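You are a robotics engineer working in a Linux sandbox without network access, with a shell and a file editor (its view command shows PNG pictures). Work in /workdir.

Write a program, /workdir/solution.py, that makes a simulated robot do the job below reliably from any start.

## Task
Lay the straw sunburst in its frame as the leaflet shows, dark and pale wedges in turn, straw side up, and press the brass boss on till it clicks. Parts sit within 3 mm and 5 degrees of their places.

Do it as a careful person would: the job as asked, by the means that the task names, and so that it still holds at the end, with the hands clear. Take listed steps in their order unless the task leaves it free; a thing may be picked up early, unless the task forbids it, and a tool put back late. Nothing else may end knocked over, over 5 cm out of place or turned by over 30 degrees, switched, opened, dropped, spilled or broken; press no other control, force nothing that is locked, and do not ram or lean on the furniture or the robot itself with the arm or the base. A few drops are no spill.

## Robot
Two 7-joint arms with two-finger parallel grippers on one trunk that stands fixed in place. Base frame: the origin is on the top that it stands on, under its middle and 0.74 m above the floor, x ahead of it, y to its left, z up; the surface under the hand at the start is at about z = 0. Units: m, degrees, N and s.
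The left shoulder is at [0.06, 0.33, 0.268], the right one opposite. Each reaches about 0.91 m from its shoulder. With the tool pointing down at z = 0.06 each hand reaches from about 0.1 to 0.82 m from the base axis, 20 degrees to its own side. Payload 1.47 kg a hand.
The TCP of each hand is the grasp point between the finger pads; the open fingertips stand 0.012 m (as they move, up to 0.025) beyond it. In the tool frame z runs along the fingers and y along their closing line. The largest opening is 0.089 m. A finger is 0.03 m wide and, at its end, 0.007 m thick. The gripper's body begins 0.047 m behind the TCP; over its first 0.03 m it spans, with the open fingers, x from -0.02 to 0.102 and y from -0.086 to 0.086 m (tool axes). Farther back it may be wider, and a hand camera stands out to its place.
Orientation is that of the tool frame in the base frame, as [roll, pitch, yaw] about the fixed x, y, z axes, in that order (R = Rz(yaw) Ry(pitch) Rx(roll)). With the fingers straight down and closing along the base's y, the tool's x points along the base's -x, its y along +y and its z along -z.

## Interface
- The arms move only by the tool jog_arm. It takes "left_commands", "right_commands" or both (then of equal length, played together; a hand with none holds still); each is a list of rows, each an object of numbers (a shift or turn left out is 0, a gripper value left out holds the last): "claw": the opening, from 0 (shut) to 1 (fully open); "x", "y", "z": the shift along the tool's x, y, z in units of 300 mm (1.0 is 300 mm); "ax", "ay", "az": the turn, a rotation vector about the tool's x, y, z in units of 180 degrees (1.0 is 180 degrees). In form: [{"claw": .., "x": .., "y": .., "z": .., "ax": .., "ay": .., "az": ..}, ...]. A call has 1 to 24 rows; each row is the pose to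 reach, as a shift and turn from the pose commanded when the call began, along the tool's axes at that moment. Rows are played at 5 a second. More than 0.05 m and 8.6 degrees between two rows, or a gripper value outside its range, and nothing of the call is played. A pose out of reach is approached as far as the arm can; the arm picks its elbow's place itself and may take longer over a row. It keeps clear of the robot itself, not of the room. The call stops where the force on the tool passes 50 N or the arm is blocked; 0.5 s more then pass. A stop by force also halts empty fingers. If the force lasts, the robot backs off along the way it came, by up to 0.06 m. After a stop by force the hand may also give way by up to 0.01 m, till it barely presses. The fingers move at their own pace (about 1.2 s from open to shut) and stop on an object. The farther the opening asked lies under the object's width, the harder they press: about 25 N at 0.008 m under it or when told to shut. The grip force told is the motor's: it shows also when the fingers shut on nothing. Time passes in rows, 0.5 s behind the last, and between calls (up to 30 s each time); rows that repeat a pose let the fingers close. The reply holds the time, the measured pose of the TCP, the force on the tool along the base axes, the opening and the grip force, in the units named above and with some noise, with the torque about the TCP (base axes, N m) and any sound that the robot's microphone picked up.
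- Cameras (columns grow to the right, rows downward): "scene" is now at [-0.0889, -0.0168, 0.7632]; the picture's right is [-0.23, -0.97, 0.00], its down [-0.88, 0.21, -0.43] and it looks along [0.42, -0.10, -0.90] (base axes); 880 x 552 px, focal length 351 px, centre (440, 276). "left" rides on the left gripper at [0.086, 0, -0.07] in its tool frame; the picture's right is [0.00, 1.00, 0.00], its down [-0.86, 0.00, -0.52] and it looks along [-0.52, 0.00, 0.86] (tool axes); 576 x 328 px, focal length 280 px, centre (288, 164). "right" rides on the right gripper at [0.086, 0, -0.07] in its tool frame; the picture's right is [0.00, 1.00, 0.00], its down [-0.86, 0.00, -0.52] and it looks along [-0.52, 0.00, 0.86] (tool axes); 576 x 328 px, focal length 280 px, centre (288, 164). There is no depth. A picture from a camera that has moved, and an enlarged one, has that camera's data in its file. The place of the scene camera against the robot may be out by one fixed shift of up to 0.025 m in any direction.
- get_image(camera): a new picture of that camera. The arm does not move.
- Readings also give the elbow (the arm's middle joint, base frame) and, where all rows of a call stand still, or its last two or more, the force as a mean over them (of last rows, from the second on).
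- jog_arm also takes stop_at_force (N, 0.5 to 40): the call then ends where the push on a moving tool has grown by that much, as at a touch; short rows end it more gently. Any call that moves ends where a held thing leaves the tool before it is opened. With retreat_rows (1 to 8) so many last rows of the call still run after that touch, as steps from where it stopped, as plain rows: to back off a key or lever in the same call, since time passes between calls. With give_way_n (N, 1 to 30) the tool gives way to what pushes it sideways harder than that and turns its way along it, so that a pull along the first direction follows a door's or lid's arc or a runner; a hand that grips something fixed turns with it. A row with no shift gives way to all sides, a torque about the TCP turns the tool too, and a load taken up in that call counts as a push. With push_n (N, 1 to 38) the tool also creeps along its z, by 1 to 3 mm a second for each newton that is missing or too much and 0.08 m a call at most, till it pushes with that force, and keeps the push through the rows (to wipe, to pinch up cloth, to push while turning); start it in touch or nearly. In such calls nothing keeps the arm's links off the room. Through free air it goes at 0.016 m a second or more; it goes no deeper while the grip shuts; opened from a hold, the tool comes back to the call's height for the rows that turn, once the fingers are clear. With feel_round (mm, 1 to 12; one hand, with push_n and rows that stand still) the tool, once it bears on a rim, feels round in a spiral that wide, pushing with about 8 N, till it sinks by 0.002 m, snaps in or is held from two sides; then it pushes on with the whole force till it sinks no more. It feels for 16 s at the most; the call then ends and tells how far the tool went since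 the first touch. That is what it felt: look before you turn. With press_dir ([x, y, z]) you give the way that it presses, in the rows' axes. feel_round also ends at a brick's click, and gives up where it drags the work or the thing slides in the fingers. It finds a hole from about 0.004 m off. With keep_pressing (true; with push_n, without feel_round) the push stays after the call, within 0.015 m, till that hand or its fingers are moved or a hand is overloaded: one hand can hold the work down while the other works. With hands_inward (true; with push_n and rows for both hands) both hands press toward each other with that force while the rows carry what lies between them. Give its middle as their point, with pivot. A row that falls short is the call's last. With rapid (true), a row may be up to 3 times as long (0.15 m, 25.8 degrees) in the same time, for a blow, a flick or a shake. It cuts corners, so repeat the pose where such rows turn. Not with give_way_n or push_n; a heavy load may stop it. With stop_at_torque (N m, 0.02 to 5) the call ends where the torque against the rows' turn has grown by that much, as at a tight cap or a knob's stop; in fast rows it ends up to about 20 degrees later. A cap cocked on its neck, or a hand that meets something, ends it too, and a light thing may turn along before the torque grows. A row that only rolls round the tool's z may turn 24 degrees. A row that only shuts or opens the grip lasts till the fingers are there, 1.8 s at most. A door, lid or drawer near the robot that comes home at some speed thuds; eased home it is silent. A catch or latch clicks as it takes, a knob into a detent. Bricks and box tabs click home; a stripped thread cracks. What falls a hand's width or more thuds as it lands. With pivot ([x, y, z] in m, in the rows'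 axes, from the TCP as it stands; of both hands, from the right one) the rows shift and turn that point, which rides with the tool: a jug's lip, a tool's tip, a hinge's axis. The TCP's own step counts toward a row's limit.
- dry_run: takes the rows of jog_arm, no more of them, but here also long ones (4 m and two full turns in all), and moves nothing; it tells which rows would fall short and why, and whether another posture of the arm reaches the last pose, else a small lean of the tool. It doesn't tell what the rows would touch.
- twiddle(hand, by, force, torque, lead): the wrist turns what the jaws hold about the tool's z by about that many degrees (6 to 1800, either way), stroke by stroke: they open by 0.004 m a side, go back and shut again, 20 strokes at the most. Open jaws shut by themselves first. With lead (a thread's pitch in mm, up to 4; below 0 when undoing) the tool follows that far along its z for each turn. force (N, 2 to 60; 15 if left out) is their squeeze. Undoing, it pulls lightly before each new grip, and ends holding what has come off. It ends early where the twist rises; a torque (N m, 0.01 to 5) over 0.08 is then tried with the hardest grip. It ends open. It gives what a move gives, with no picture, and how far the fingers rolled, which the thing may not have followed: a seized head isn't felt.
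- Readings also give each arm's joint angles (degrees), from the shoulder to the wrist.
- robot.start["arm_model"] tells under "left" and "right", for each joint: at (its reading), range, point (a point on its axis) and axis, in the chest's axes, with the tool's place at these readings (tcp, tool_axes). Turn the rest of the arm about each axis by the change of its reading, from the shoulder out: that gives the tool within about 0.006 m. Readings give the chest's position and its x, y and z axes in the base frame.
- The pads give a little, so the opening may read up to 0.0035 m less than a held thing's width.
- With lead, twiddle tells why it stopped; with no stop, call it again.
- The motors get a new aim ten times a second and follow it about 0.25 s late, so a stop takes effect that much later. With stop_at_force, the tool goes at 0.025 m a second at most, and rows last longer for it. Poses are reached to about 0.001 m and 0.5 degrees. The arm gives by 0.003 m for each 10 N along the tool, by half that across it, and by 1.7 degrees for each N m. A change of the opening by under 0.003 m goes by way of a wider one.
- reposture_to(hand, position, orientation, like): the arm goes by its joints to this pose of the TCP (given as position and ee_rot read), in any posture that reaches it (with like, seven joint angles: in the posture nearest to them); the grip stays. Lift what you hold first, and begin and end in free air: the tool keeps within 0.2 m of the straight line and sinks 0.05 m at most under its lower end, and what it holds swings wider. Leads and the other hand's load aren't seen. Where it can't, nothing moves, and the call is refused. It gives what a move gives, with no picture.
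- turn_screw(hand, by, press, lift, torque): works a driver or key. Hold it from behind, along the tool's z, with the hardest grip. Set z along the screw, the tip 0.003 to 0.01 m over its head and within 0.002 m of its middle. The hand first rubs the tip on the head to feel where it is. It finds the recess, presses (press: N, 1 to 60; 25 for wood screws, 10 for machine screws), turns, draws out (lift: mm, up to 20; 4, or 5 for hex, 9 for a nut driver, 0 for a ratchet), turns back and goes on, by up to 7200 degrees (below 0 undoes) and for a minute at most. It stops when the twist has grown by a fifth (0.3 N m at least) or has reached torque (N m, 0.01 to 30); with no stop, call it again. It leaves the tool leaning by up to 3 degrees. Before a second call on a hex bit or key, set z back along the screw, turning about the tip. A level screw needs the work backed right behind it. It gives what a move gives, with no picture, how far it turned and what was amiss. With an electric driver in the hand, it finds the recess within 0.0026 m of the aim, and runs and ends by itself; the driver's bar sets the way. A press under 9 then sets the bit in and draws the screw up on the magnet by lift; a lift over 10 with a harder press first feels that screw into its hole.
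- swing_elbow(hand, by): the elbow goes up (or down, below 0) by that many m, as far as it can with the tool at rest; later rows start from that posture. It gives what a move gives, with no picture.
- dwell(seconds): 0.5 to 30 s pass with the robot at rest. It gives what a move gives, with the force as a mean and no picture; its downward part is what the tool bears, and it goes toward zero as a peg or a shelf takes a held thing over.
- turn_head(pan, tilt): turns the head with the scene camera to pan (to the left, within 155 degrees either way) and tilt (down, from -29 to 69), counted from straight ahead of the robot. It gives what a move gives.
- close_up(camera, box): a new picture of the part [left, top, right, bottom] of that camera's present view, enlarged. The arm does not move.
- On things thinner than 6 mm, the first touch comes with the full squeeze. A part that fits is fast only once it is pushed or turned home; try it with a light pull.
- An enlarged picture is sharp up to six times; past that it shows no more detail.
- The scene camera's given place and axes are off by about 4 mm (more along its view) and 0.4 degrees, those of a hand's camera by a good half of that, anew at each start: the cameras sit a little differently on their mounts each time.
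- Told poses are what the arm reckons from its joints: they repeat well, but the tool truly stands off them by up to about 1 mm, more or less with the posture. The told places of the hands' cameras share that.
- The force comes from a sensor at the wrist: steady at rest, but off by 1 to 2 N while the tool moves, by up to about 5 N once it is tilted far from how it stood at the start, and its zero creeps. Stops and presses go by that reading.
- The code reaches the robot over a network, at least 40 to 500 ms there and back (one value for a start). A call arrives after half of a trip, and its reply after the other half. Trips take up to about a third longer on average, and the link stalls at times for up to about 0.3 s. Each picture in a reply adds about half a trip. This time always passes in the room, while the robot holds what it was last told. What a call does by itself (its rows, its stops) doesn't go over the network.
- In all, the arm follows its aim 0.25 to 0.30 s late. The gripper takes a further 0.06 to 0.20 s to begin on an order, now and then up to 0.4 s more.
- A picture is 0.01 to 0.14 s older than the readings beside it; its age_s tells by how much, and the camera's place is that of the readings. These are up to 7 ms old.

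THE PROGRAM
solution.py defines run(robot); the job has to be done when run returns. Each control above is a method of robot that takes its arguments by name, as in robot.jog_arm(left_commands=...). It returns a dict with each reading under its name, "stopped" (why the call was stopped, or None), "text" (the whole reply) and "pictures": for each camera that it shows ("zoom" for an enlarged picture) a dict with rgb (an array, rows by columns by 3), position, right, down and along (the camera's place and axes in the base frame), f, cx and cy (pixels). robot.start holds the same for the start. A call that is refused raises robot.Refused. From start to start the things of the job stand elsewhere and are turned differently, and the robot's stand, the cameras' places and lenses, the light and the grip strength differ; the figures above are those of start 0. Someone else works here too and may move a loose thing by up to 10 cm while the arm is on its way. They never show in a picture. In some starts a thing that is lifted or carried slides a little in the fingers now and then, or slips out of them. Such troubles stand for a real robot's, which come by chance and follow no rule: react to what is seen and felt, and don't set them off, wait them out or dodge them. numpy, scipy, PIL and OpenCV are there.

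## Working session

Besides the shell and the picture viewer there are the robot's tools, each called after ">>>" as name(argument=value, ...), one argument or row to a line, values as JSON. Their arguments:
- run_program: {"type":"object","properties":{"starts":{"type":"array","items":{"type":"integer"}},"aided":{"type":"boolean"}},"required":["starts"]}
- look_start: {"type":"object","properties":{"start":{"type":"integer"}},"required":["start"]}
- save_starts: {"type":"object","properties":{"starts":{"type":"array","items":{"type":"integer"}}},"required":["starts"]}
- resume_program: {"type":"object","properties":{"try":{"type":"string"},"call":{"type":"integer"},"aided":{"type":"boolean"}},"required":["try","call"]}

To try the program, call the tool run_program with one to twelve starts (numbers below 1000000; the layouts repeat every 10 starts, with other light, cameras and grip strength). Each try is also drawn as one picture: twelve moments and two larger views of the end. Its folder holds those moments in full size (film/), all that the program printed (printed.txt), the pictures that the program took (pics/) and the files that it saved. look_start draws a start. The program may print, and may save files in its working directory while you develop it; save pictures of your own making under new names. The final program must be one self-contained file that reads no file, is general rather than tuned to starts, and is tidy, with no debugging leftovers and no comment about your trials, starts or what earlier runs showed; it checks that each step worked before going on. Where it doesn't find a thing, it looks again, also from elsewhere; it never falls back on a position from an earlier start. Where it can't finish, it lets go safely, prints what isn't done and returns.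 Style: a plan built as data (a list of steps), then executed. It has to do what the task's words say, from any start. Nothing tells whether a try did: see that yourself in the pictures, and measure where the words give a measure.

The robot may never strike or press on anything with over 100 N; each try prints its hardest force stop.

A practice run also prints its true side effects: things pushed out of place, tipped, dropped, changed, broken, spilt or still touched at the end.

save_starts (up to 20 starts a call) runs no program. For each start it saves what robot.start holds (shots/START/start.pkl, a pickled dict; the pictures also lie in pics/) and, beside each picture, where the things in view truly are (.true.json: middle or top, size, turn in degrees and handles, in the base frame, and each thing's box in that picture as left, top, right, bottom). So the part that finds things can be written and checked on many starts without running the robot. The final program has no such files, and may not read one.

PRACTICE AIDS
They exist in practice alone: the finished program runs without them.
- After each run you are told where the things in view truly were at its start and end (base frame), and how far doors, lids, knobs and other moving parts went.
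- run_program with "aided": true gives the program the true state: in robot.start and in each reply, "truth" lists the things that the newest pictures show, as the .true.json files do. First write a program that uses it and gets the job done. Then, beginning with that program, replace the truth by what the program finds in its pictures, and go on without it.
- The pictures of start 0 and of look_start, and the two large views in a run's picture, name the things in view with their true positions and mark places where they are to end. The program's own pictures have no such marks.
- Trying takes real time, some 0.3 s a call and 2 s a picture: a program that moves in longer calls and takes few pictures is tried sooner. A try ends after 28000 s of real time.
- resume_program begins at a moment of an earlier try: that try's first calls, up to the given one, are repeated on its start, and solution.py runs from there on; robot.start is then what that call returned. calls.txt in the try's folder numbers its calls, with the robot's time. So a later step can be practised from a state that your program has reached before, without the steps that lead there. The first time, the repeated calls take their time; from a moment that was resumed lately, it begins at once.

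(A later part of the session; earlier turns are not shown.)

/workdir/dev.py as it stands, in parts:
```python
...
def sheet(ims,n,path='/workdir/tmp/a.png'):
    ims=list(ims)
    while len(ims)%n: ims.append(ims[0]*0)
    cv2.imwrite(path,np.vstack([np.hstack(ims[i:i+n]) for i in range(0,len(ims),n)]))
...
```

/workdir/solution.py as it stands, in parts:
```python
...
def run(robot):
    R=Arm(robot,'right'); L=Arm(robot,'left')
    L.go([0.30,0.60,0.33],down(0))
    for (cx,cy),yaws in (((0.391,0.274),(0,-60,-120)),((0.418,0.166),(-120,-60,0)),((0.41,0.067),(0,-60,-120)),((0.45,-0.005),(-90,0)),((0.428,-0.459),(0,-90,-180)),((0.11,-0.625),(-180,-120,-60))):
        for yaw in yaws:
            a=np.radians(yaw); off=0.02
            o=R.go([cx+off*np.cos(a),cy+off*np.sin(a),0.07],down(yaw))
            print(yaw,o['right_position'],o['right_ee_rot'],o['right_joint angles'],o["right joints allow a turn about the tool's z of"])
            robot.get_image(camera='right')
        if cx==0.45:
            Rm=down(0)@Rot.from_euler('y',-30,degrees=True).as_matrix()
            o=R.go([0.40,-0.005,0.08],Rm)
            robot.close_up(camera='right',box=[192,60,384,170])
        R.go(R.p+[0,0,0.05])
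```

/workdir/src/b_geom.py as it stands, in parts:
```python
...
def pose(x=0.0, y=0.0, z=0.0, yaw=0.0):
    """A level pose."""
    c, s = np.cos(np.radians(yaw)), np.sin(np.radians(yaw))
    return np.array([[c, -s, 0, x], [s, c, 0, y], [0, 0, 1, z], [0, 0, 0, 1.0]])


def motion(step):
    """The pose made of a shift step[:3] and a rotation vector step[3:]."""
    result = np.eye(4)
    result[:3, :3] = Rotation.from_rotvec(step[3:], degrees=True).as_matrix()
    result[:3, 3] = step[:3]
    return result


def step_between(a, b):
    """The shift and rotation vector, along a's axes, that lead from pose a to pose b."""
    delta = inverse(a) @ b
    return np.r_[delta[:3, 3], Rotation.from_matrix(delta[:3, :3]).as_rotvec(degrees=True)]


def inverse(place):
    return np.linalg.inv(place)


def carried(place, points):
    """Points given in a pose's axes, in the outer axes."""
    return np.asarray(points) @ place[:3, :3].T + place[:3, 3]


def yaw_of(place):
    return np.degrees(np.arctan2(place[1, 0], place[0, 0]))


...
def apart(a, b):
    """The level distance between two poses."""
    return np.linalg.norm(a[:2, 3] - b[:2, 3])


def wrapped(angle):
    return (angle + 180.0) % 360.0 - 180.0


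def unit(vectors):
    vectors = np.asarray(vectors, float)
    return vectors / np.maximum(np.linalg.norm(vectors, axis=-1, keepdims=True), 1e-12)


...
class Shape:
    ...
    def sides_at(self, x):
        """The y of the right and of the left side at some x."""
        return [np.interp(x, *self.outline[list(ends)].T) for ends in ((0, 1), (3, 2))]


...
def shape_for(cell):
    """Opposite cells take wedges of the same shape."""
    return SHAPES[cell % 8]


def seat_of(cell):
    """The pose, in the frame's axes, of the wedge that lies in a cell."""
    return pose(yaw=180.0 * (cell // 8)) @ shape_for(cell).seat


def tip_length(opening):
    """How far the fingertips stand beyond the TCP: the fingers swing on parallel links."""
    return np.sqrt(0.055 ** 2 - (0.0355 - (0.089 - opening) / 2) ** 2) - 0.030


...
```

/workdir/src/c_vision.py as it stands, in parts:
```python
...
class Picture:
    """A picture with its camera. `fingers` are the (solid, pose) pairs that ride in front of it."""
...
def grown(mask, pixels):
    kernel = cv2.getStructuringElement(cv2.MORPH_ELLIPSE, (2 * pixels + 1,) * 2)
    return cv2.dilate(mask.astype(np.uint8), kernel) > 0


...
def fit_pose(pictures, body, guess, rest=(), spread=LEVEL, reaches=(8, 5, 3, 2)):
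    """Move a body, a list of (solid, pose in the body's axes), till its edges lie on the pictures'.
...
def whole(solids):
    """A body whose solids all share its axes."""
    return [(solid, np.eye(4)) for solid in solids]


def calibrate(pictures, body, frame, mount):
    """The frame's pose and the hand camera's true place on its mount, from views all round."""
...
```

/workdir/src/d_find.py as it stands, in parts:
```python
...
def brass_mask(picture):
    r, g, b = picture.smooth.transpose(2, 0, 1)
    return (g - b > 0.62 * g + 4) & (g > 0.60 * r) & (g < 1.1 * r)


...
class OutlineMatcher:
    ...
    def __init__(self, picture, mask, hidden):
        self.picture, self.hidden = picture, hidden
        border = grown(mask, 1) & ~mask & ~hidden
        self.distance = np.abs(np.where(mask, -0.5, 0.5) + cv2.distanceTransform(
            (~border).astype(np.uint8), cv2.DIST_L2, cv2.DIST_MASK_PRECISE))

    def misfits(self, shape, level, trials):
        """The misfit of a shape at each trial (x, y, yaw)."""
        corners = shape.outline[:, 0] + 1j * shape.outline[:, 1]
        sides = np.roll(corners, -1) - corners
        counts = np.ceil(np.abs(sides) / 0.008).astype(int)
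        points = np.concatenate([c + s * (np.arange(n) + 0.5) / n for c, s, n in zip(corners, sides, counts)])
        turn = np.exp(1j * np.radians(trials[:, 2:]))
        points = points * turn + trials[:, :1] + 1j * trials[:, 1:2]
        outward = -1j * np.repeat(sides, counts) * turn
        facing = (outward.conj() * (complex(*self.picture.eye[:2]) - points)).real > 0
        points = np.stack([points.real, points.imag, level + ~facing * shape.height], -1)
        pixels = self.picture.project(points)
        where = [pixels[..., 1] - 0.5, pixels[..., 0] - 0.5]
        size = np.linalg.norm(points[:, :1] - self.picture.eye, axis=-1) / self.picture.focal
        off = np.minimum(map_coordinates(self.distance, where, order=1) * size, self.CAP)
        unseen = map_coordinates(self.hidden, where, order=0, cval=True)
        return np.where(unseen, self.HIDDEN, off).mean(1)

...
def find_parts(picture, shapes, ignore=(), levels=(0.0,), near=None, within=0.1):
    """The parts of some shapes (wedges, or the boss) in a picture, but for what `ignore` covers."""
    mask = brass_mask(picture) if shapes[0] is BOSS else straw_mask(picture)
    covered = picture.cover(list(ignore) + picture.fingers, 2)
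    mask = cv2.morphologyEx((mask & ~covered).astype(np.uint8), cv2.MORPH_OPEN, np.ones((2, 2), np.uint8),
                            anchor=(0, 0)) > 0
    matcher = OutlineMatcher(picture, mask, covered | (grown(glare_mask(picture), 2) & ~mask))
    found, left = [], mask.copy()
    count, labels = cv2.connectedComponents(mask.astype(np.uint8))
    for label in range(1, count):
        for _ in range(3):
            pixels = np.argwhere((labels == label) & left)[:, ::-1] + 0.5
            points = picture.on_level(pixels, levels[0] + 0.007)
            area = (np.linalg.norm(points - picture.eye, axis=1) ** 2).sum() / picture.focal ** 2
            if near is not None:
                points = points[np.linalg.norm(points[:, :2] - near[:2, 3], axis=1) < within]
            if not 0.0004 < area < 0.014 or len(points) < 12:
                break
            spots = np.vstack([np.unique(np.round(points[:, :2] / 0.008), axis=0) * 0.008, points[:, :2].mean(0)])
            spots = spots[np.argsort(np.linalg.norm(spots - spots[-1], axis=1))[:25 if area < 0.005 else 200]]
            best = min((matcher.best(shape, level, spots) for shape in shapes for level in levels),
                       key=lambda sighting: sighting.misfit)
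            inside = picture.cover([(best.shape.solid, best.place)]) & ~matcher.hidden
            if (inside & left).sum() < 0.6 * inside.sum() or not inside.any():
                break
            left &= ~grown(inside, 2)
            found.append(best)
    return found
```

```bash
cd /workdir; python3 - <<'EOF'
s=open('src/d_find.py').read()
s=s.replace("""        self.distance = np.abs(np.where(mask, -0.5, 0.5) + cv2.distanceTransform(
            (~border).astype(np.uint8), cv2.DIST_L2, cv2.DIST_MASK_PRECISE))
""","""        distance = cv2.distanceTransform((~border).astype(np.uint8), cv2.DIST_L2, cv2.DIST_MASK_PRECISE)
        self.distance = np.where(mask, 0.5 - distance, 0.5 + distance)
""")
s=s.replace("off = np.minimum(map_coordinates(self.distance, where, order=1) * size, self.CAP)","off = np.minimum(np.abs(map_coordinates(self.distance, where, order=1)) * size, self.CAP)")
s=s.replace("""    mask = cv2.morphologyEx((mask & ~covered).astype(np.uint8), cv2.MORPH_OPEN, np.ones((2, 2), np.uint8),
                            anchor=(0, 0)) > 0
""","""    mask &= ~covered
""")
s=s.replace("""    return (g - b > 0.62 * g + 4) & (g > 0.60 * r) & (g < 1.1 * r)
""","""    yellow = (g - b > 0.62 * g + 4) & (g > 0.60 * r) & (g < 1.1 * r)
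    return grown(~grown(~yellow, 2), 2)
""")
open('src/d_find.py','w').write(s)
EOF
python3 t2.py | grep -E "^(0|5|8|9)" | cut -c1-330
cat > src/e_arm.py <<'EOF'

# ---------------------------------------------------------------------------------------------
# The arms
# ---------------------------------------------------------------------------------------------

FULL_OPENING = 0.089
DOWN = np.diag([1.0, -1.0, -1.0, 1.0])


def hand_at(x, y, z, heading):
    """A tool pose with the fingers down and the camera standing out toward `heading`."""
    return pose(x, y, z, heading) @ DOWN


def raised(place, by):
    return pose(z=by) @ place


def at_height(place, z):
    return raised(place, z - place[2, 3])


class Chain:
    """An arm's kinematics."""

    def __init__(self, start, side):
        model = start["arm_model"][side]
        chest = np.eye(4)
        chest[:3, :3], chest[:3, 3] = np.array(start["chest axes"]).T, start["chest position"]
        self.zero, self.limits = np.array(model["at"]), np.array(model["range"])
        self.points, self.axes = carried(chest, model["point"]), unit(model["axis"] @ chest[:3, :3].T)
        self.tool = np.eye(4)
        self.tool[:3, :3] = Rotation.from_matrix(np.array(model["tool_axes"]).T).as_matrix()
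        self.tool[:3, 3] = model["tcp"]
        self.tool = chest @ self.tool

    def forward(self, joints):
        """The tool's pose, and each joint's point and axis."""
        turns = Rotation.from_rotvec(self.axes * (joints - self.zero)[:, None], degrees=True).as_matrix()
        link, points, axes = np.eye(4), [], []
        for point, axis, turn in zip(self.points, self.axes, turns):
            points.append(carried(link, point))
            axes.append(link[:3, :3] @ axis)
            link[:3, 3] += link[:3, :3] @ (point - turn @ point)
            link[:3, :3] = link[:3, :3] @ turn
        return link @ self.tool, np.array(points), np.array(axes)

    def solve(self, target, joints, rounds=40):
        """The posture near `joints` that reaches a tool pose, or None."""
        joints = np.array(joints, float)
        for _ in range(rounds):
            tool, points, axes = self.forward(joints)
            turn = Rotation.from_matrix(target[:3, :3] @ tool[:3, :3].T).as_rotvec()
            error = np.r_[target[:3, 3] - tool[:3, 3], 0.3 * turn]
            if np.linalg.norm(error) < 3e-4:
                return joints
            jacobian = np.vstack([np.cross(axes, tool[:3, 3] - points).T, 0.3 * axes.T])
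            change = np.degrees(jacobian.T @ np.linalg.solve(jacobian @ jacobian.T + 1e-5 * np.eye(6), error))
            joints = np.clip(joints + change * min(1.0, 20.0 / np.abs(change).max()), *self.limits.T)
        return None


class Arm:
    """One arm with its gripper and camera."""

    def __init__(self, robot, side):
        self.robot, self.side = robot, side
        self.chain = Chain(robot.start, side)
        self.reading = robot.start
        self.mount = np.eye(4)

    def read(self, name):
        return np.array(self.reading[f"{self.side}_{name}"], float)

    @property
    def tool(self):
        place = np.eye(4)
        place[:3, :3] = Rotation.from_euler("xyz", self.read("ee_rot"), degrees=True).as_matrix()
        place[:3, 3] = self.read("position")
        return place

    @property
    def opening(self):
        return float(self.read("opening"))

    def rows(self, poses, opening=None):
        rows = []
        for target in poses:
            step = step_between(self.tool, target) / ([0.3] * 3 + [180.0] * 3)
            rows.append(dict(zip(("x", "y", "z", "ax", "ay", "az"), step.tolist())))
            if opening is not None:
                rows[-1]["claw"] = float(np.clip(opening / FULL_OPENING, 0.0, 1.0))
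        return {f"{self.side}_commands": rows}

    def play(self, poses, opening=None, **options):
        """Run through up to 24 poses; returns why the call was stopped, or None."""
        self.reading = self.robot.jog_arm(**self.rows(poses, opening), **options)
        return self.reading["stopped"]

    def look(self):
        data = self.robot.get_image(camera=self.side)["pictures"][self.side]
        return Picture(data, self.mount, self.tool, self.opening)

EOF
cat > exp1.py <<'EOF'

np.set_printoptions(precision=2,suppress=True,linewidth=170)
def mm(step): return np.r_[step[:3]*1e3,step[3:]]
def go(A,T,opening=None,step=.04,turn=None,**kw):
    T0=A.tool; dy=wrapped(yaw_of(T)-yaw_of(T0)) if turn is None else turn
    n=int(max(1,np.ceil(np.linalg.norm(T[:3,3]-T0[:3,3])/step),np.ceil(abs(dy)/8)))
    P=[hand_at(*(T0[:3,3]+(T[:3,3]-T0[:3,3])*k/n),yaw_of(T0)+dy*k/n) for k in range(1,n+1)]
    P+=[P[-1]]
    while P:
        s=A.play(P[:20],opening,**kw); P=P[20:]
        if s: print('STOP',s[:100]); return s
def repost(A,T):
    az=np.degrees(np.arctan2(T[1,3]+.33,T[0,3]-.06))
    q=A.chain.solve(T,[az,10,0,140,0,30,wrapped(az-yaw_of(T))]); t=A.reading['clock']
    A.reading=A.robot.reposture_to(hand=A.side,position=T[:3,3].tolist(),orientation=Rotation.from_matrix(T[:3,:3]).as_euler('xyz',degrees=True).tolist(),like=q.tolist())
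    print('reposture',q,A.read('joint angles'),round(A.reading['clock']-t,1),A.reading['stopped'])
def psi(T): return wrapped(yaw_of(T)-np.degrees(np.arctan2(T[1,3]+.33,T[0,3]-.06)))
def az(T): return np.degrees(np.arctan2(T[1,3]+.33,T[0,3]-.06))
def run(robot):
    R=Arm(robot,'right'); L=Arm(robot,'left')
    go(L,hand_at(.3,.6,.33,180))
    ps=[]
    for x,y,z,h in ((.27,-.14,.15,180),(.30,-.09,.10,100),(.33,-.18,.10,10),(.30,-.19,.10,-80)):
        go(R,hand_at(x,y,z,h)); ps.append(R.look())
    fit,R.mount=calibrate(ps,whole(FRAME_SOLIDS),pose(.302,-.14),np.eye(4)); F=fit.place
    print('frame',mm(step_between(pose(.3,-.14),F)),mm(step_between(np.eye(4),R.mount)),fit.support)
    body=whole(FRAME_SOLIDS)
    for cell,xy,yaw,c in ((7,(.418,.166),-96,0.004),(5,(.428,-.459),-161,0.0),(6,(.41,.067),180,0.),(12,(.391,.274),178,0.),(8,(.11,-.625),175,0.)):
        sh=shape_for(cell); print('=====',sh.name)
        go(R,at_height(R.tool,.15))
        repost(R,hand_at(*xy,.15,yaw))
        go(R,hand_at(*xy,.08,yaw),FULL_OPENING)
        p=R.look(); S=min(find_parts(p,SHAPES,[(s,F@T) for s,T in body]),key=lambda s:apart(s.place,pose(*xy)))
        w=fit_pose([p],whole([sh.solid]),S.place); print(S.shape.name,S.misfit,w.support,w.count,mm(step_between(S.place,w.place)))
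        y0,y1=sh.sides_at(c); width=y1-y0; depth=.0055 if not sh.pale else .007
        G=hand_at(c-.015,(y0+y1)/2,sh.height-depth+tip_length(width),0)
        T=w.place@G
        go(R,raised(T,.02),width+.012); go(R,T,step=.01)
        print('at grasp',mm(step_between(T,R.tool)),R.opening)
        R.play([R.tool]*3,0.0)
        print('width',width,R.opening,R.read('grip_force'),R.read('contact_force'),R.read('wrist_torque'))
        H=inverse(G)
        def inhand(tag,rest=()):
            p=R.look(); f=fit_pose([p],whole([sh.solid]),R.tool@H,rest,spread=(.003,.002,.001,1.5,3,4))
            print(tag,mm(step_between(R.tool@inverse(G),f.place)),round(f.support,2),f.count,R.opening); return p,inverse(R.tool)@f.place
        p,H=inhand('gripped')
        go(R,raised(R.tool,.04),step=.02); p,H=inhand('lifted')
        R.reading=robot.dwell(seconds=10); p,H=inhand('waited')
        T=raised(F@seat_of(cell),.033)@inverse(G)
        go(R,at_height(R.tool,T[2,3]))
        go(R,T,turn=psi(T)-psi(R.tool)+az(T)-az(R.tool))
        p,H=inhand('carried',[(s,F@T) for s,T in body])
        for hover in (.021,.012):
            f=fit_pose([p],body,F,[(sh.solid,R.tool@H)],spread=(.002,.002,.001,.05,.05,.5),reaches=(4,3,2))
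            print('frame',mm(step_between(F,f.place)),round(f.support,2),f.count)
            goal=f.place@seat_of(cell)@pose(x=-.0003); W=R.tool@H
            print('off',mm(step_between(goal,W)))
            T=pose(*goal[:2,3],goal[2,3]+hover,yaw_of(goal))@inverse(pose(*W[:3,3],yaw_of(W)))@R.tool
            go(R,T,step=.01); print('reach err',mm(step_between(T,R.tool)))
            p,H=inhand('hover',[(s,F@T) for s,T in body])
        f=fit_pose([p],body,F,[(sh.solid,R.tool@H)],spread=(.002,.002,.001,.05,.05,.5),reaches=(4,3,2))
        goal=f.place@seat_of(cell)@pose(x=-.0003); W=R.tool@H
        print('off',mm(step_between(goal,W)))
        T=pose(*goal[:2,3],goal[2,3],yaw_of(goal))@inverse(pose(*W[:3,3],yaw_of(W)))@R.tool
        s=R.play([raised(T,z) for z in np.linspace(.012,-.002,15)],stop_at_force=3.)
        print('down',s and s[:40],mm(step_between(T,R.tool)),R.read('contact_force'),R.read('wrist_torque'))
        R.play([R.tool]*2,width+.005); print('open',R.opening,R.read('contact_force'))
        go(R,raised(R.tool,.02),step=.01); go(R,raised(R.tool,.02),FULL_OPENING)
        p=R.look()
        f=fit_pose([p],body,F,[(sh.solid,F@seat_of(cell))],spread=(.002,.002,.001,.05,.05,.5),reaches=(4,3,2))
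        w=fit_pose([p],whole([sh.solid]),f.place@seat_of(cell),[(s,f.place@T) for s,T in body],spread=(.003,.003,.003,5,5,3))
        print('seated',mm(step_between(f.place@seat_of(cell),w.place)),round(w.support,2),w.count)
        body.append((sh.solid,seat_of(cell)))
EOF
cat src/*.py exp1.py > solution.py
```

```text
0 scene 1.2 good [0.4 0.5 0.6 0.7 0.8 0.8 0.9 0.9 1.  1.  1.1 1.1 1.2 1.4] bad [(1.5, [0.62, -0.31]), (1.6, [0.61, -0.36]), (1.6, [0.62, -0.22]), (1.6, [0.23, -0.46])] boss []
0 left 0.4 good [0.6 0.6 0.8 0.9 1.3] bad [] boss [(2.1, [0.31, 0.7])]
0 right 0.9 good [0.5 0.6 0.7 1.1 1.5] bad [(1.8, [0.46, -0.45]), (1.7, [0.51, 0.41]), (1.7, [0.61, -0.37]), (1.8, [0.58, -0.34]), (1.5, [0.59, -0.23])] boss [(1.2, [0.45, -0.01])]
5 scene 1.1 good [0.6 1.  1.1 1.1 1.2 1.2 1.2 1.2 1.2 1.3 1.3 1.4 1.6] bad [(1.7, [0.71, -0.32]), (1.5, [0.71, -0.27]), (1.7, [0.71, -0.19])] boss [(2.1, [0.52, -0.11])]
5 left 0.6 good [0.3 0.4 0.5 0.7 1.1] bad [(1.5, [0.46, 0.75]), (1.8, [0.67, -0.29])] boss [(2.1, [0.27, 0.63]), (1.9, [0.49, -0.11])]
5 right 0.9 good [0.9 1.2 1.5] bad [(1.4, [0.67, -0.36]), (1.8, [0.67, -0.29]), (1.5, [0.68, -0.19]), (1.8, [0.68, -0.22]), (1.9, [0.97, -0.59])] boss [(0.7, [0.5, -0.11])]
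8 scene 1.1 good [0.5 0.5 0.6 0.7 0.7 0.7 0.7 0.8 0.9 1.1 1.4] bad [(1.8, [0.68, -0.28]), (2.0, [0.68, -0.21]), (1.7, [0.69, -0.13]), (1.8, [0.33, -0.56])] boss [(1.9, [0.51, -0.21])]
8 left 0.1 good [0.7] bad [] boss []
8 right 1.5 good [0.4 0.6 0.7 1.4] bad [(1.8, [0.6, -0.09]), (1.7, [0.61, 0.02]), (1.6, [0.67, -0.05]), (1.4, [0.65, -0.28]), (1.7, [0.65, -0.22]), (1.5, [0.65, 0.11]), (1.6, [0.65, 0.07]), (1.6, [0.69, -0.12]), (1.6, [0.65, -0.16]), (1.3, [0.65, 0.04]), (1.5, [0.69, 0.04]), (1.7, [0.99, -0.11]), (1.7, [0.98, 0.02]), (1.6, [1.03
9 scene 1.2 good [0.5 0.7 1.  1.1 1.1 1.1 1.2 1.3 1.4 1.6 1.9] bad [(1.6, [0.7, -0.39]), (1.6, [0.69, -0.44]), (1.6, [0.69, -0.3]), (1.5, [0.57, -0.56]), (1.8, [0.48, -0.72]), (1.7, [0.34, -0.56]), (1.3, [0.32, -0.41]), (1.8, [0.5, 0.79]), (2.1, [0.44, 0.76])] boss [(1.9, [0.57, 0.07])]
9 left 0.3 good [0.9 1.2 1.4 1.5] bad [] boss [(1.9, [0.55, 0.07])]
9 right 0.6 good [1.1 1.2 1.5 1.6] bad [(1.8, [0.57, -0.53]), (1.6, [0.65, -0.47]), (1.7, [0.64, -0.4]), (1.4, [0.65, -0.32])] boss [(1.5, [0.55, 0.07])]
```

>>> run_program(
  starts=[0],
  aided=true,
)

```text
start 0: the program crashed; ended at 258 s after 123 calls; force stops 0; side effects: sun ray14 is still touched; picture: runs/006_start0/film.png
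truly, at the start (base frame, m): thin dark wedge middle [0.468, 0.401, 0.005], turned -178.0 degrees; thick pale wedge middle [0.199, -0.431, 0.009], turned -15.0 degrees; thin dark wedge middle [0.428, -0.459, 0.005], turned -161.0 degrees; thick pale wedge middle [0.41, 0.067, 0.009], turned 180.0 degrees; thick pale wedge middle [0.208, 0.318, 0.009], turned 62.0 degrees; thin dark wedge middle [0.527, 0.174, 0.005], turned -153.0 degrees; thick pale wedge middle [0.487, -0.601, 0.009], turned 75.0 degrees; thin dark wedge middle [0.459, -0.278, 0.005], turned -101.0 degrees; thick pale wedge middle [0.391, 0.274, 0.009], turned 178.0 degrees; thin dark wedge middle [0.159, 0.15, 0.005], turned -6.0 degrees; thick pale wedge middle [0.314, -0.381, 0.009], turned 86.0 degrees; thin dark wedge middle [0.418, 0.166, 0.005], turned -96.0 degrees; thick pale wedge middle [0.11, -0.625, 0.009], turned 175.0 degrees; thin dark wedge middle [0.061, -0.167, 0.005], turned 140.0 degrees; thick pale wedge middle [0.219, 0.042, 0.009], turned -50.0 degrees; brass boss middle [0.45, -0.005, 0.009], turned -142.0 degrees
truly, at the end (base frame, m): thin dark wedge middle [0.468, 0.401, 0.005], turned -178.0 degrees; thick pale wedge middle [0.199, -0.431, 0.009], turned -15.0 degrees; thin dark wedge middle [0.265, -0.06, 0.014], turned 113.0 degrees; thick pale wedge middle [0.246, -0.073, 0.018], turned 131.0 degrees; thin dark wedge middle [0.227, -0.551, 0.005], turned 175.0 degrees; thick pale wedge middle [0.208, 0.318, 0.009], turned 62.0 degrees; thin dark wedge middle [0.527, 0.174, 0.005], turned -153.0 degrees; thick pale wedge middle [0.487, -0.601, 0.009], turned 75.0 degrees; thin dark wedge middle [0.459, -0.278, 0.005], turned -101.0 degrees; thick pale wedge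 middle [0.3, -0.216, 0.018], turned -90.0 degrees; thin dark wedge middle [0.159, 0.15, 0.005], turned -6.0 degrees; thick pale wedge middle [0.314, -0.381, 0.009], turned 86.0 degrees; thin dark wedge middle [0.243, -0.104, 0.014], turned 150.0 degrees; thick pale wedge middle [0.166, -0.455, 0.052], turned -50.0 degrees; thin dark wedge middle [0.061, -0.167, 0.005], turned 140.0 degrees; thick pale wedge middle [0.219, 0.042, 0.009], turned -50.0 degrees
.   -0.    0.   -0.02]
at grasp [-0.    0.48  0.25  0.   -0.2   0.08] 0.0481
width 0.03606020408435374 0.036 25.4 [-0.5  0.1  0.4] [-0.04 -0.04 -0.01]
gripped [ 0.37  0.08  0.33  0.11 -0.28 -0.22] 0.86 119 0.036
lifted [ 0.15 -0.06  0.16 -0.   -0.73 -0.25] 0.78 110 0.036
waited [ 0.37 -0.1   0.15 -0.23 -0.72 -0.21] 0.77 108 0.036
carried [ 1.27  0.37 -0.09 -0.48 -0.85 -0.05] 0.93 124 0.036
frame [-0.22 -0.25 -0.03 -0.02 -0.    0.04] 0.9 313
off [30.15  0.13 33.31 -0.69 -1.04 -0.32]
reach err [ 0.14 -0.3  -0.12  0.5  -0.3   0.21]
hover [ 0.44 -0.08 -0.34 -0.26  0.32 -0.31] 0.74 98 0.036
frame [-0.2   0.22 -0.13 -0.02 -0.01  0.02] 0.76 415
off [-0.39  0.12 20.88  0.03  0.44 -0.45]
reach err [ 0.6  -0.04 -0.18 -0.5  -0.1  -0.05]
hover [ 0.4   0.26 -0.2   0.05  0.28 -0.38] 0.71 92 0.036
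off [ 0.35  0.16 12.17 -0.16  0.5  -0.06]
down stopped in row 15 (right hand): the forc [-0.25  0.02  0.33  0.   -0.    0.06] [-0.3  0.   0.7] [-0.01 -0.07  0.  ]
open 0.0409 [-0.4  0.1  0.1]
seated [ 1.46 -0.32  2.7  -1.85 -1.57  0.46] 0.83 85
===== pale wedge 0
reposture [-80.38 -28.3   -0.   157.08  -0.01  51.22 104.62] [-79.8 -28.1  -0.7 156.9  -0.3  51.4 104.8] 3.5 None
pale wedge 0 0.00018775941958340433 0.9777777777777777 88 [0.5  0.03 0.   0.   0.   0.17]
at grasp [-0.41 -0.23 -0.76  0.2  -0.3  -0.18] 0.0461
width 0.033604029116522174 0.0331 24.3 [-0.6 -0.1  0.3] [ 0.01 -0.05 -0.01]
gripped [ 0.4  -0.15  0.39 -0.39  1.12  0.21] 0.76 78 0.0331
lifted [ 1.06 -0.03  0.16 -0.22  0.09  0.03] 0.74 77 0.0331
waited [ 1.16  0.01  0.12 -0.05  0.03 -0.05] 0.74 77 0.0331
Traceback (most recent call last):
  File "solution.py", line 681, in run
    go(R,T,turn=psi(T)-psi(R.tool)+az(T)-az(R.tool))
    ~~^^^^^^^^^^^^^^^^^^^^^^^^^^^^^^^^^^^^^^^^^^^^^^
  File "solution.py", line 640, in go
    s=A.play(P[:20],opening,**kw); P=P[20:]
  File "solution.py", line 624, in play
    self.reading = self.robot.jog_arm(**self.rows(poses, opening), **options)
                   ~~~~~~~~~~~~~~~~~~^^^^^^^^^^^^^^^^^^^^^^^^^^^^^^^^^^^^^^^^
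Refused: row 1 steps farther than a row can; nothing moved
```

```bash
cd /workdir; head -88 runs/006_start0/printed.txt | cut -c1-150; ls runs/006_start0/pics/*.png | xargs -n1 basename | tr '\n' ' '; python3 -c "
from dev import *
f=sorted(glob.glob('runs/006_start0/pics/*.png'))[7:]
sheet([cv2.imread(f[8*k+j]) for k in range(4) for j in (2,6,7)],3)
"
```

```text
frame [ 0.62 -0.43 -0.   -0.    0.   -0.08] [-0.1   1.17 -0.47  0.1  -0.04 -0.13] 0.8858742463393626
===== dark wedge 7
reposture [ 54.2   31.39   0.01  86.91  -0.    61.7  150.2 ] [ 54.   31.4   0.2  87.   -0.2  61.6 150.1] 2.9 None
dark wedge 7 0.00048186415152341733 0.9577464788732394 68 [ 1.2  -0.17 -0.   -0.   -0.   -0.44]
at grasp [ 0.42 -0.24 -0.35  0.2   0.1  -0.09] 0.0419
width 0.03030934273161049 0.0304 25.1 [-0.1  0.   0.3] [-0.02 -0.03  0.01]
gripped [-0.33  0.54 -0.77 -0.19 -1.22  0.74] 0.93 70 0.0304
lifted [-0.69  0.27 -1.55 -0.71 -0.53  0.46] 0.79 60 0.0304
waited [-0.7   0.22 -1.61 -0.88 -0.42  0.42] 0.79 59 0.0304
carried [-1.6  -0.43 -1.14 -0.63 -0.1   0.51] 1.0 66 0.0304
frame [-0.5   0.25  0.58  0.   -0.01  0.02] 0.91 481
off [19.9  -0.17 31.94 -0.72 -0.1   0.74]
reach err [ 0.03  0.25 -0.04  0.1   0.   -0.04]
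hover [-1.38 -0.13 -1.03 -0.52 -0.83  0.68] 0.89 65 0.0304
frame [-0.45  0.35  0.49  0.01 -0.01  0.07] 0.93 610
off [ 0.24  0.15 21.23 -0.51 -0.84  0.16]
reach err [ 0.41 -0.23 -0.23  0.    0.   -0.17]
hover [-1.46 -0.18 -0.89 -0.36 -0.5   0.44] 0.89 65 0.0304
off [ 0.32  0.39 12.26 -0.34 -0.5  -0.04]
down stopped in row 15 (right hand): the forc [-0.63  0.15  0.84 -0.    0.1   0.04] [-0.3 -0.2  0.2] [0.   0.01 0.03]
open 0.0353 [-0.1 -0.3  0.2]
seated [ 0.29 -0.06 -0.19  0.04 -0.34 -0.19] 1.0 7
===== dark wedge 5
reposture [-19.3   -9.02   0.01 140.52  -0.    48.5  141.71] [-20.   -9.    0.5 140.6   0.3  48.3 141.3] 6.0 None
dark wedge 5 0.00024873335573310953 0.8585858585858586 85 [ 0.75  0.75  0.   -0.    0.    0.03]
at grasp [0.2  0.07 0.19 0.4  0.2  0.18] 0.0452
width 0.032975468085712396 0.0328 24.6 [-0.3 -0.3  0.5] [ 0.03 -0.01  0.  ]
gripped [ 0.54  0.34  0.59 -0.44 -0.54  0.58] 0.88 97 0.0328
lifted [ 0.27  0.12  0.08 -0.68 -0.24  0.59] 0.99 109 0.0328
waited [ 0.27  0.1   0.06 -0.96 -0.22  0.61] 1.0 110 0.0328
carried [ 1.59 -0.36 -1.96 -0.42  0.35 -0.09] 0.77 82 0.0317
frame [-0.64  0.56  0.14  0.   -0.   -0.08] 0.88 213
off [30.57 -1.11 30.05 -0.92  0.55 -0.07]
reach err [-0.26 -0.04  0.45  0.7   0.3   0.08]
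hover [ 3.82 -0.4  -0.74 -0.21  0.65 -0.02] 0.72 73 0.0317
frame [-0.37  0.06 -0.06  0.01 -0.   -0.06] 0.78 332
off [ 2.7   0.37 22.06 -0.    0.55 -0.02]
reach err [-0.    0.12 -0.36 -0.   -0.1   0.02]
hover [ 4.01 -0.52 -0.49  0.1   0.59 -0.07] 0.83 90 0.0317
off [-0.07 -0.2  12.57  0.31  0.6  -0.05]
down stopped in row 15 (right hand): the forc [ 0.14 -0.05  0.03 -0.    0.1   0.05] [-0.1 -0.4  0.6] [0.07 0.01 0.  ]
open 0.0383 [-0.3 -0.2  0.1]
seated [ 0.25 -0.26  0.03  0.06  0.   -0.03] 1.0 44
===== pale wedge 6
reposture [  48.62   15.89    0.01  110.14   -0.     53.97 -131.37] [  46.1   16.     2.6  110.    -0.6   54.  -131.2] 2.4 None
pale wedge 6 0.0005042403392218797 0.9357798165137615 102 [-0.06  0.25  0.   -0.    0.    0.11]
at grasp [ 0.19  0.04 -0.31 -0.    0.2   0.16] 0.032
width 0.020353245797553106 0.0203 25.1 [-0.2  0.   0.4] [0. 0. 0.]
gripped [ 0.16 -0.49 -0.05 -1.72  1.06  0.21] 0.91 111 0.0203
lifted [-0.14 -0.69  0.18 -2.23  1.07  0.23] 0.84 102 0.0203
waited [-0.08 -0.46  0.12 -2.14  1.19  0.24] 0.85 104 0.0203
carried [ 0.26 -0.69  0.73 -0.77  0.61  0.31] 0.87 88 0.0203
frame [-0.3   0.36  0.59  0.01 -0.01  0.07] 0.9 192
off [30.01 -0.08 32.69 -0.45  0.81  0.3 ]
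reach err [ 0.12 -0.03 -0.29 -0.5   0.3   0.11]
hover [ 0.21 -1.33  0.5  -2.64  1.37  0.23] 0.81 87 0.0203
frame [-0.05  0.35  0.25  0.01 -0.03  0.03] 0.9 331
off [ 0.4  -0.72 21.51 -2.8   1.28 -0.15]
reach err [ 0.14  0.68 -0.   -0.   -0.    0.18]
hover [ 0.33 -0.92  0.52 -2.42  0.7   0.33] 0.79 93 0.0203
off [ 0.04 -0.28 12.1  -2.59  0.59 -0.06]
down stopped in row 14 (right hand): the forc [-0.11  0.14 -1.3   0.1   0.1  -0.43] [-0.3  0.1  1. ] [ 0.03 -0.06 -0.01]
open 0.0252 [-0.2 -0.2  0.5]
seated [ 0.03  0.23  1.25 -0.21  0.58  0.2 ] 0.98 47
===== pale wedge 4
reposture [  61.29   51.44    0.01   53.42   -0.     75.14 -116.7 ] [  59.7   51.4    3.2   53.6   -2.6   75.  -115.9] 3.1 None
pale wedge 4 0.000656319305594989 0.8780487804878049 108 [ 0.6   0.32  0.   -0.    0.   -0.02]
at grasp [-0.    0.48  0.25  0.   -0.2   0.08] 0.0481
width 0.03606020408435374 0.036 25.4 [-0.5  0.1  0.4] [-0.04 -0.04 -0.01]
gripped [ 0.37  0.08  0.33  0.11 -0.28 -0.22] 0.86 119 0.036
lifted [ 0.15 -0.06  0.16 -0.   -0.73 -0.25] 0.78 110 0.036
waited [ 0.37 -0.1   0.15 -0.23 -0.72 -0.21] 0.77 108 0.036
carried [ 1.27  0.37 -0.09 -0.48 -0.85 -0.05] 0.93 124 0.036
frame [-0.22 -0.25 -0.03 -0.02 -0.    0.04] 0.9 313
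off [30.15  0.13 33.31 -0.69 -1.04 -0.32]
reach err [ 0.14 -0.3  -0.12  0.5  -0.3   0.21]
hover [ 0.44 -0.08 -0.34 -0.26  0.32 -0.31] 0.74 98 0.036
frame [-0.2   0.22 -0.13 -0.02 -0.01  0.02] 0.76 415
off [-0.39  0.12 20.88  0.03  0.44 -0.45]
reach err [ 0.6  -0.04 -0.18 -0.5  -0.1  -0.05]
hover [ 0.4   0.26 -0.2   0.05  0.28 -0.38] 0.71 92 0.036
off [ 0.35  0.16 12.17 -0.16  0.5  -0.06]
down stopped in row 15 (right hand): the forc [-0.25  0.02  0.33  0.   -0.    0.06] [-0.3  0.   0.7] [-0.01 -0.07  0.  ]
open 0.0409 [-0.4  0.1  0.1]
seated [ 1.46 -0.32  2.7  -1.85 -1.57  0.46] 0.83 85
===== pale wedge 0
reposture [-80.38 -28.3   -0.   157.08  -0.01  51.22 104.62] [-79.8 -28.1  -0.7 156.9  -0.3  51.4 104.8] 3.5 None
pale wedge 0 0.00018775941958340433 0.9777777777777777 88 [0.5  0.03 0.   0.   0.   0.17]
000_left.png 000_right.png 000_scene.png 004_right.png 006_right.png 009_right.png 011_right.png 016_right.png 021_right.png 024_right.png 027_right.png 032_right.png 035_right.png 037_right.png 044_right.png 049_right.png 054_right.png 056_right.png 059_right.png 064_right.png 067_right.png 069_right.png 075_right.png 080_right.png 085_right.png 087_right.png 090_right.png 093_right.png 095_right.png 098_right.png 104_right.png 108_right.png 113_right.png 115_right.png 118_right.png 123_right.png 125_right.png 127_right.png 133_right.png 137_right.png 142_right.png 144_right.png 147_right.png 
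```

View /workdir/tmp/a.png

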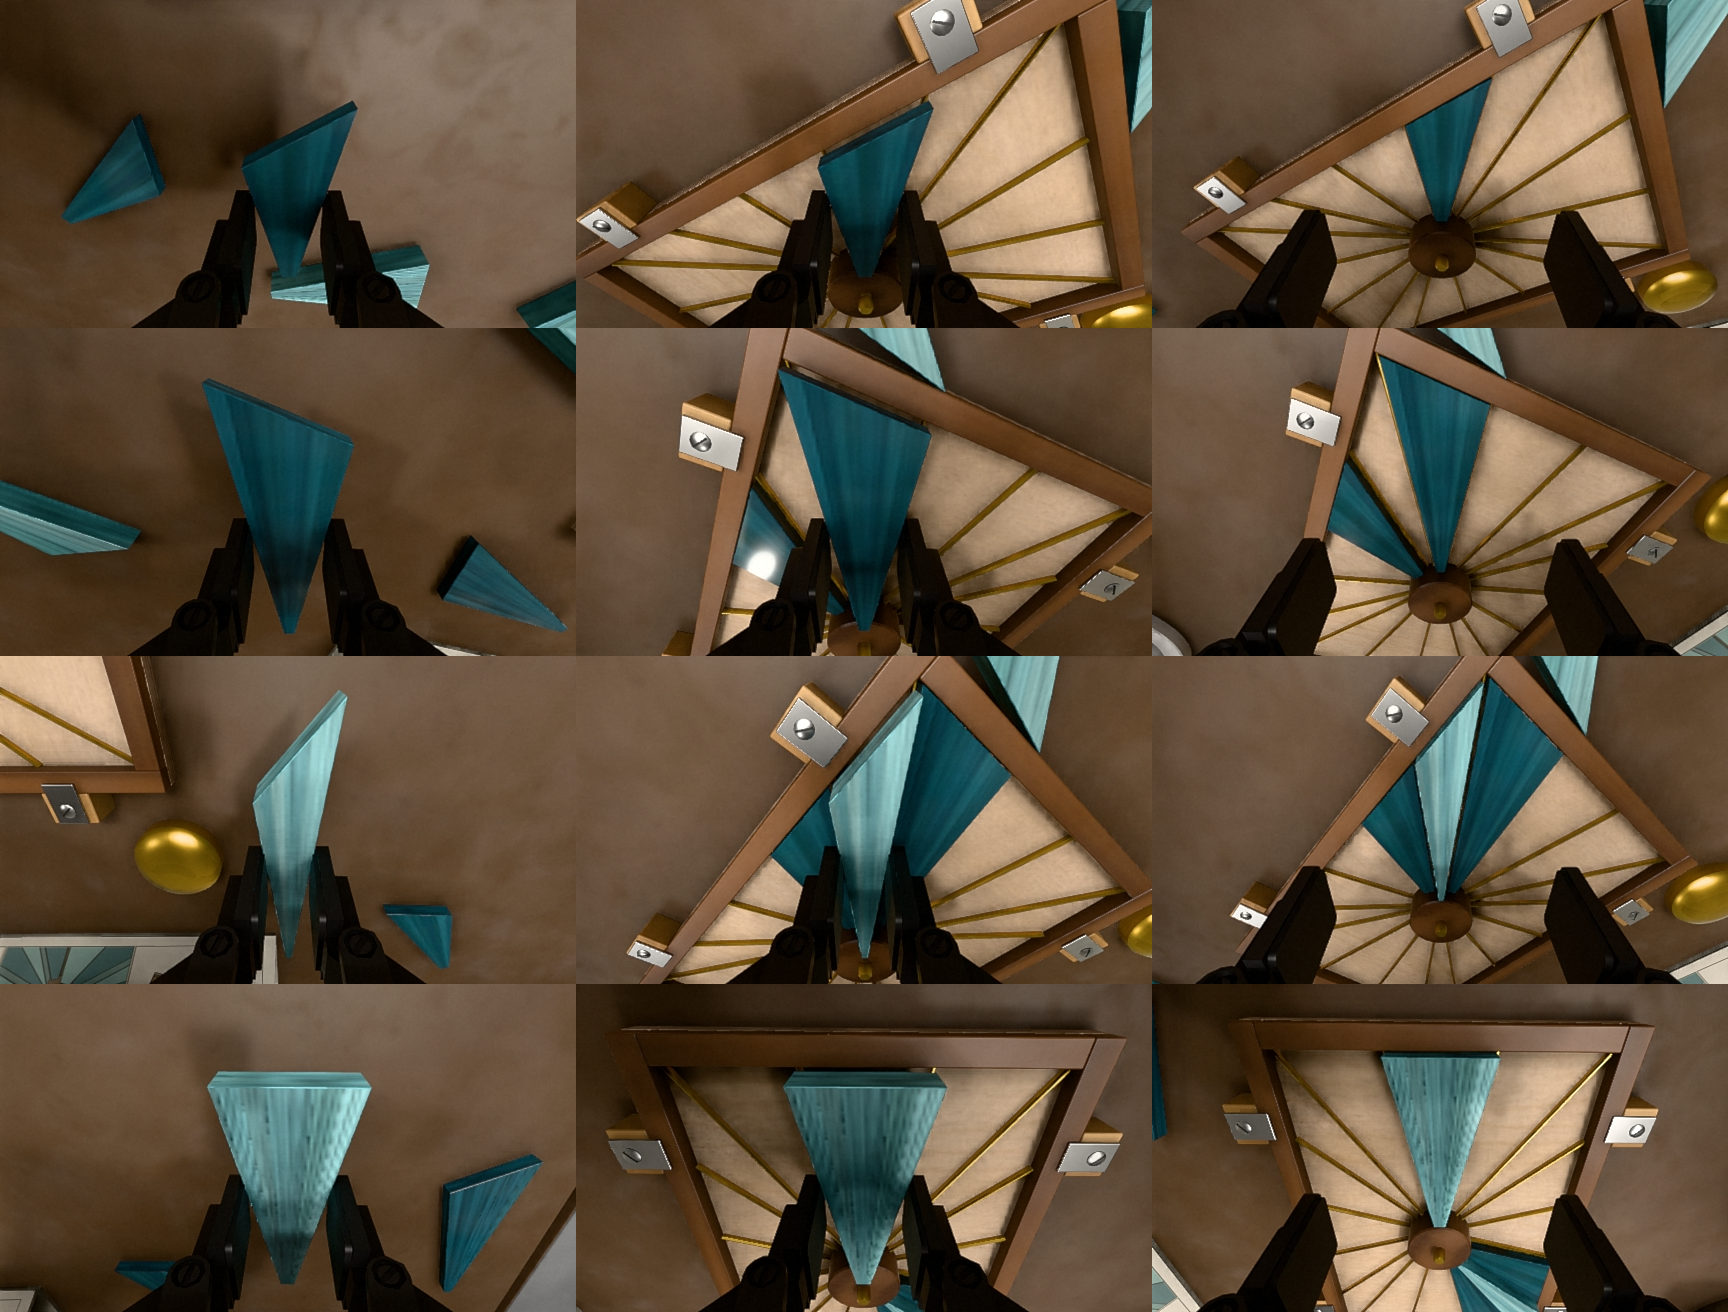

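```bash
cd /workdir; sed -n '1,/^def run/p' exp1.py | head -n -1 > exphelp.py; cat > exp2.py <<'EOF'
def extra(o): return {k:v for k,v in o.items() if not k.startswith(('left_','right_','chest','head','text','truth','pictures','right j','left j'))}
def run(robot):
    R=Arm(robot,'right'); L=Arm(robot,'left')
    go(L,hand_at(.3,.6,.33,180))
    R.mount=motion(np.array([-.0001,.00117,-.00047,.1,-.04,-.13])); F=pose(.30062,-.14043,0,-.08)
    repost(R,hand_at(.3,-.2,.25,0))
    for xy in ((.061,-.167),(.199,-.431),(.103,-.198),(.219,-.347),(.208,.318)):
        for h in (0,180):
            o=robot.dry_run(**R.rows([hand_at(*xy,.25,h*.5),hand_at(*xy,.25,h*.99),hand_at(*xy,.03,h*.99)]))
            print(xy,h,extra(o),o['text'][:600])
    xy=(.45,-.005)
    go(R,hand_at(*xy,.15,90)); go(R,hand_at(.45,.01,.08,90))
    p=R.look(); S=find_parts(p,[BOSS])[0]
    w=fit_pose([p],whole([BOSS.solid]),S.place); print(S.misfit,S.place[:3,3]*1e3,w.support,w.count,mm(step_between(S.place,w.place)))
    T=hand_at(*S.place[:2,3],.0025+tip_length(.054),90)
    go(R,raised(T,.025),.066); go(R,T,step=.01)
    R.play([R.tool]*3,0.0); print(R.opening,R.read('grip_force'))
    go(R,raised(R.tool,.05),step=.02); R.look()
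    T=hand_at(*F[:2,3],.0025+tip_length(.054)+.040,90)
    go(R,at_height(T,R.tool[2,3])); go(R,T)
    rng=np.random.default_rng(0)
    for k in range(8):
        U=raised(T,.002)@pose(*rng.uniform(-.001,.001,2)); R.play([U]*(2+k%2*2)); e=mm(step_between(U,R.tool)); R.reading=robot.dwell(seconds=1); print('small',e,mm(step_between(U,R.tool)))
    go(R,T); R.look()
    s=R.play([raised(T,z) for z in np.linspace(0,-.014,15)],stop_at_force=3.)
    print('down',s,mm(step_between(T,R.tool)),R.read('contact_force'),extra(R.reading)); R.look()
    s=R.play([R.tool]*10,push_n=20,feel_round=3)
    print('push',s,mm(step_between(T,R.tool)),R.read('contact_force'),R.reading['text']); R.look()
    s=R.play([raised(R.tool,z) for z in np.linspace(0,.005,10)],stop_at_force=3.)
    print('pull',s,mm(step_between(T,R.tool)),R.read('contact_force'),extra(R.reading))
    R.play([R.tool]*2,.066); go(R,raised(R.tool,.05),step=.02); R.look()
EOF
cat src/*.py exphelp.py exp2.py > solution.py
```

```text
(no output)
```

>>> run_program(
  starts=[0],
  aided=true,
)

```text
start 0: the program ran to its end; ended at 74 s after 48 calls; force stops 0; side effects: none; picture: runs/007_start0/film.png
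truly, at the start (base frame, m): thin dark wedge middle [0.468, 0.401, 0.005], turned -178.0 degrees; thick pale wedge middle [0.199, -0.431, 0.009], turned -15.0 degrees; thin dark wedge middle [0.428, -0.459, 0.005], turned -161.0 degrees; thick pale wedge middle [0.41, 0.067, 0.009], turned 180.0 degrees; thick pale wedge middle [0.208, 0.318, 0.009], turned 62.0 degrees; thin dark wedge middle [0.527, 0.174, 0.005], turned -153.0 degrees; thick pale wedge middle [0.487, -0.601, 0.009], turned 75.0 degrees; thin dark wedge middle [0.459, -0.278, 0.005], turned -101.0 degrees; thick pale wedge middle [0.391, 0.274, 0.009], turned 178.0 degrees; thin dark wedge middle [0.159, 0.15, 0.005], turned -6.0 degrees; thick pale wedge middle [0.314, -0.381, 0.009], turned 86.0 degrees; thin dark wedge middle [0.418, 0.166, 0.005], turned -96.0 degrees; thick pale wedge middle [0.11, -0.625, 0.009], turned 175.0 degrees; thin dark wedge middle [0.061, -0.167, 0.005], turned 140.0 degrees; thick pale wedge middle [0.219, 0.042, 0.009], turned -50.0 degrees; brass boss middle [0.45, -0.005, 0.009], turned -142.0 degrees
truly, at the end (base frame, m): thin dark wedge middle [0.468, 0.401, 0.005], turned -178.0 degrees; thick pale wedge middle [0.199, -0.431, 0.009], turned -15.0 degrees; thin dark wedge middle [0.428, -0.459, 0.005], turned -161.0 degrees; thick pale wedge middle [0.41, 0.067, 0.009], turned 180.0 degrees; thin dark wedge middle [0.227, -0.551, 0.005], turned 175.0 degrees; thick pale wedge middle [0.208, 0.318, 0.009], turned 62.0 degrees; thin dark wedge middle [0.527, 0.174, 0.005], turned -153.0 degrees; thin dark wedge middle [0.459, -0.278, 0.005], turned -101.0 degrees; thick pale wedge middle [0.391, 0.274, 0.009], turned 178.0 degrees; thin dark wedge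 middle [0.159, 0.15, 0.005], turned -6.0 degrees; thick pale wedge middle [0.314, -0.381, 0.009], turned 86.0 degrees; thin dark wedge middle [0.418, 0.166, 0.005], turned -96.0 degrees; thin dark wedge middle [0.061, -0.167, 0.005], turned 140.0 degrees; thick pale wedge middle [0.219, 0.042, 0.009], turned -50.0 degrees; brass boss middle [0.3, -0.14, 0.037], turned -139.0 degrees; sunburst leaflet middle [0.626, -0.155, 0.133], turned -90.0 degrees
   -0.    0.1 ] [ 0.45  0.05 -0.33 -0.   -0.    0.1 ]
small [-0.1  -0.45  0.17  0.   -0.1   0.1 ] [-0.1  -0.55  0.17 -0.   -0.    0.1 ]
small [ 0.32 -0.18  0.37 -0.   -0.1  -0.4 ] [ 0.32 -0.18  0.37 -0.   -0.1  -0.4 ]
small [ 0.14  0.41 -0.53 -0.   -0.    0.1 ] [ 0.04  0.41 -0.43  0.   -0.1   0.1 ]
small [-0.    0.37 -0.13  0.   -0.1   0.1 ] [-0.1   0.37 -0.13  0.   -0.1   0.1 ]
small [-0.08  0.31 -0.13  0.   -0.1   0.1 ] [-0.18  0.31 -0.13  0.   -0.1   0.1 ]
small [-0.03 -0.07  0.07 -0.1   0.4  -0.4 ] [-0.03  0.03  0.17 -0.1   0.4  -0.4 ]
down stopped in row 8 (right hand): the force on the tool changed by as much as was asked; the commanded pose now lies on the row's line, as far along as the tool got [-0.57  0.48  4.47  0.   -0.1   0.1 ] [ 0.2 -0.1  0.4] {'stopped': "stopped in row 8 (right hand): the force on the tool changed by as much as was asked; the commanded pose now lies on the row's line, as far along as the tool got", 'clock': 59.9, 'stopped in row 8 (right hand)': "the force on the tool changed by as much as was asked; the commanded pose now lies on the row's line, as far along as the tool got"}
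push stopped in row 10 (right hand): it sank and bears again, or is held from two sides; the commanded pose is now the measured one [ 1.23 -0.72 29.37  0.11 -0.2   3.1 ] [-0.2  0.  -0.4] clock: 66.2
left_position: [0.2998, 0.6001, 0.3294]
left_ee_rot: [179.9, 0.1, 180.0]
left_contact_force: [-0.4, 0.1, -0.1]
left_mean force: [-0.31, 0.02, -0.05]
left_wrist_torque: [-0.02, -0.06, 0.01]
left_opening: 0.0887
left_grip_force: 0.1
left_joint angles: [56.0, -75.8, -47.8, 116.3, -54.8, 118.3, -173.1]
left_elbow: [-0.0621, 0.5802, 0.374]
right_position: [0.2999, -0.1392, 0.0351]
right_ee_rot: [-179.9, 0.2, 86.9]
right_contact_force: [-0.2, 0.0, -0.4]
right_mean force: [-1.15, -0.76, 10.27]
right_wrist_torque: [0.0, -0.05, 0.01]
right_opening: 0.0533
right_grip_force: 22.0
right_joint angles: [38.3, -5.7, 0.3, 162.0, -0.2, 24.0, -48.2]
right_elbow: [0.0782, -0.316, 0.5649]
right joints allow a turn about the tool's z of: [230.0, -130.0]
the right tool went since the first touch: [-0.0013, 0.0016, -0.0249]
chest position: [0.0001, -0.0002, 0.2681]
chest axes: [[1.0, 0.0, 0.0], [0.0, 1.0, 0.0], [0.0, 0.0, 1.0]]
head pan, tilt: [-13.3, 64.2]
stopped in row 10 (right hand): it sank and bears again, or is held from two sides; the commanded pose is now the measured one
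pull None [ 1.53 -0.72 23.97  0.11 -0.2   3.1 ] [ 0.3 -0.4 -0.5] {'stopped': None, 'clock': 69.7}
```

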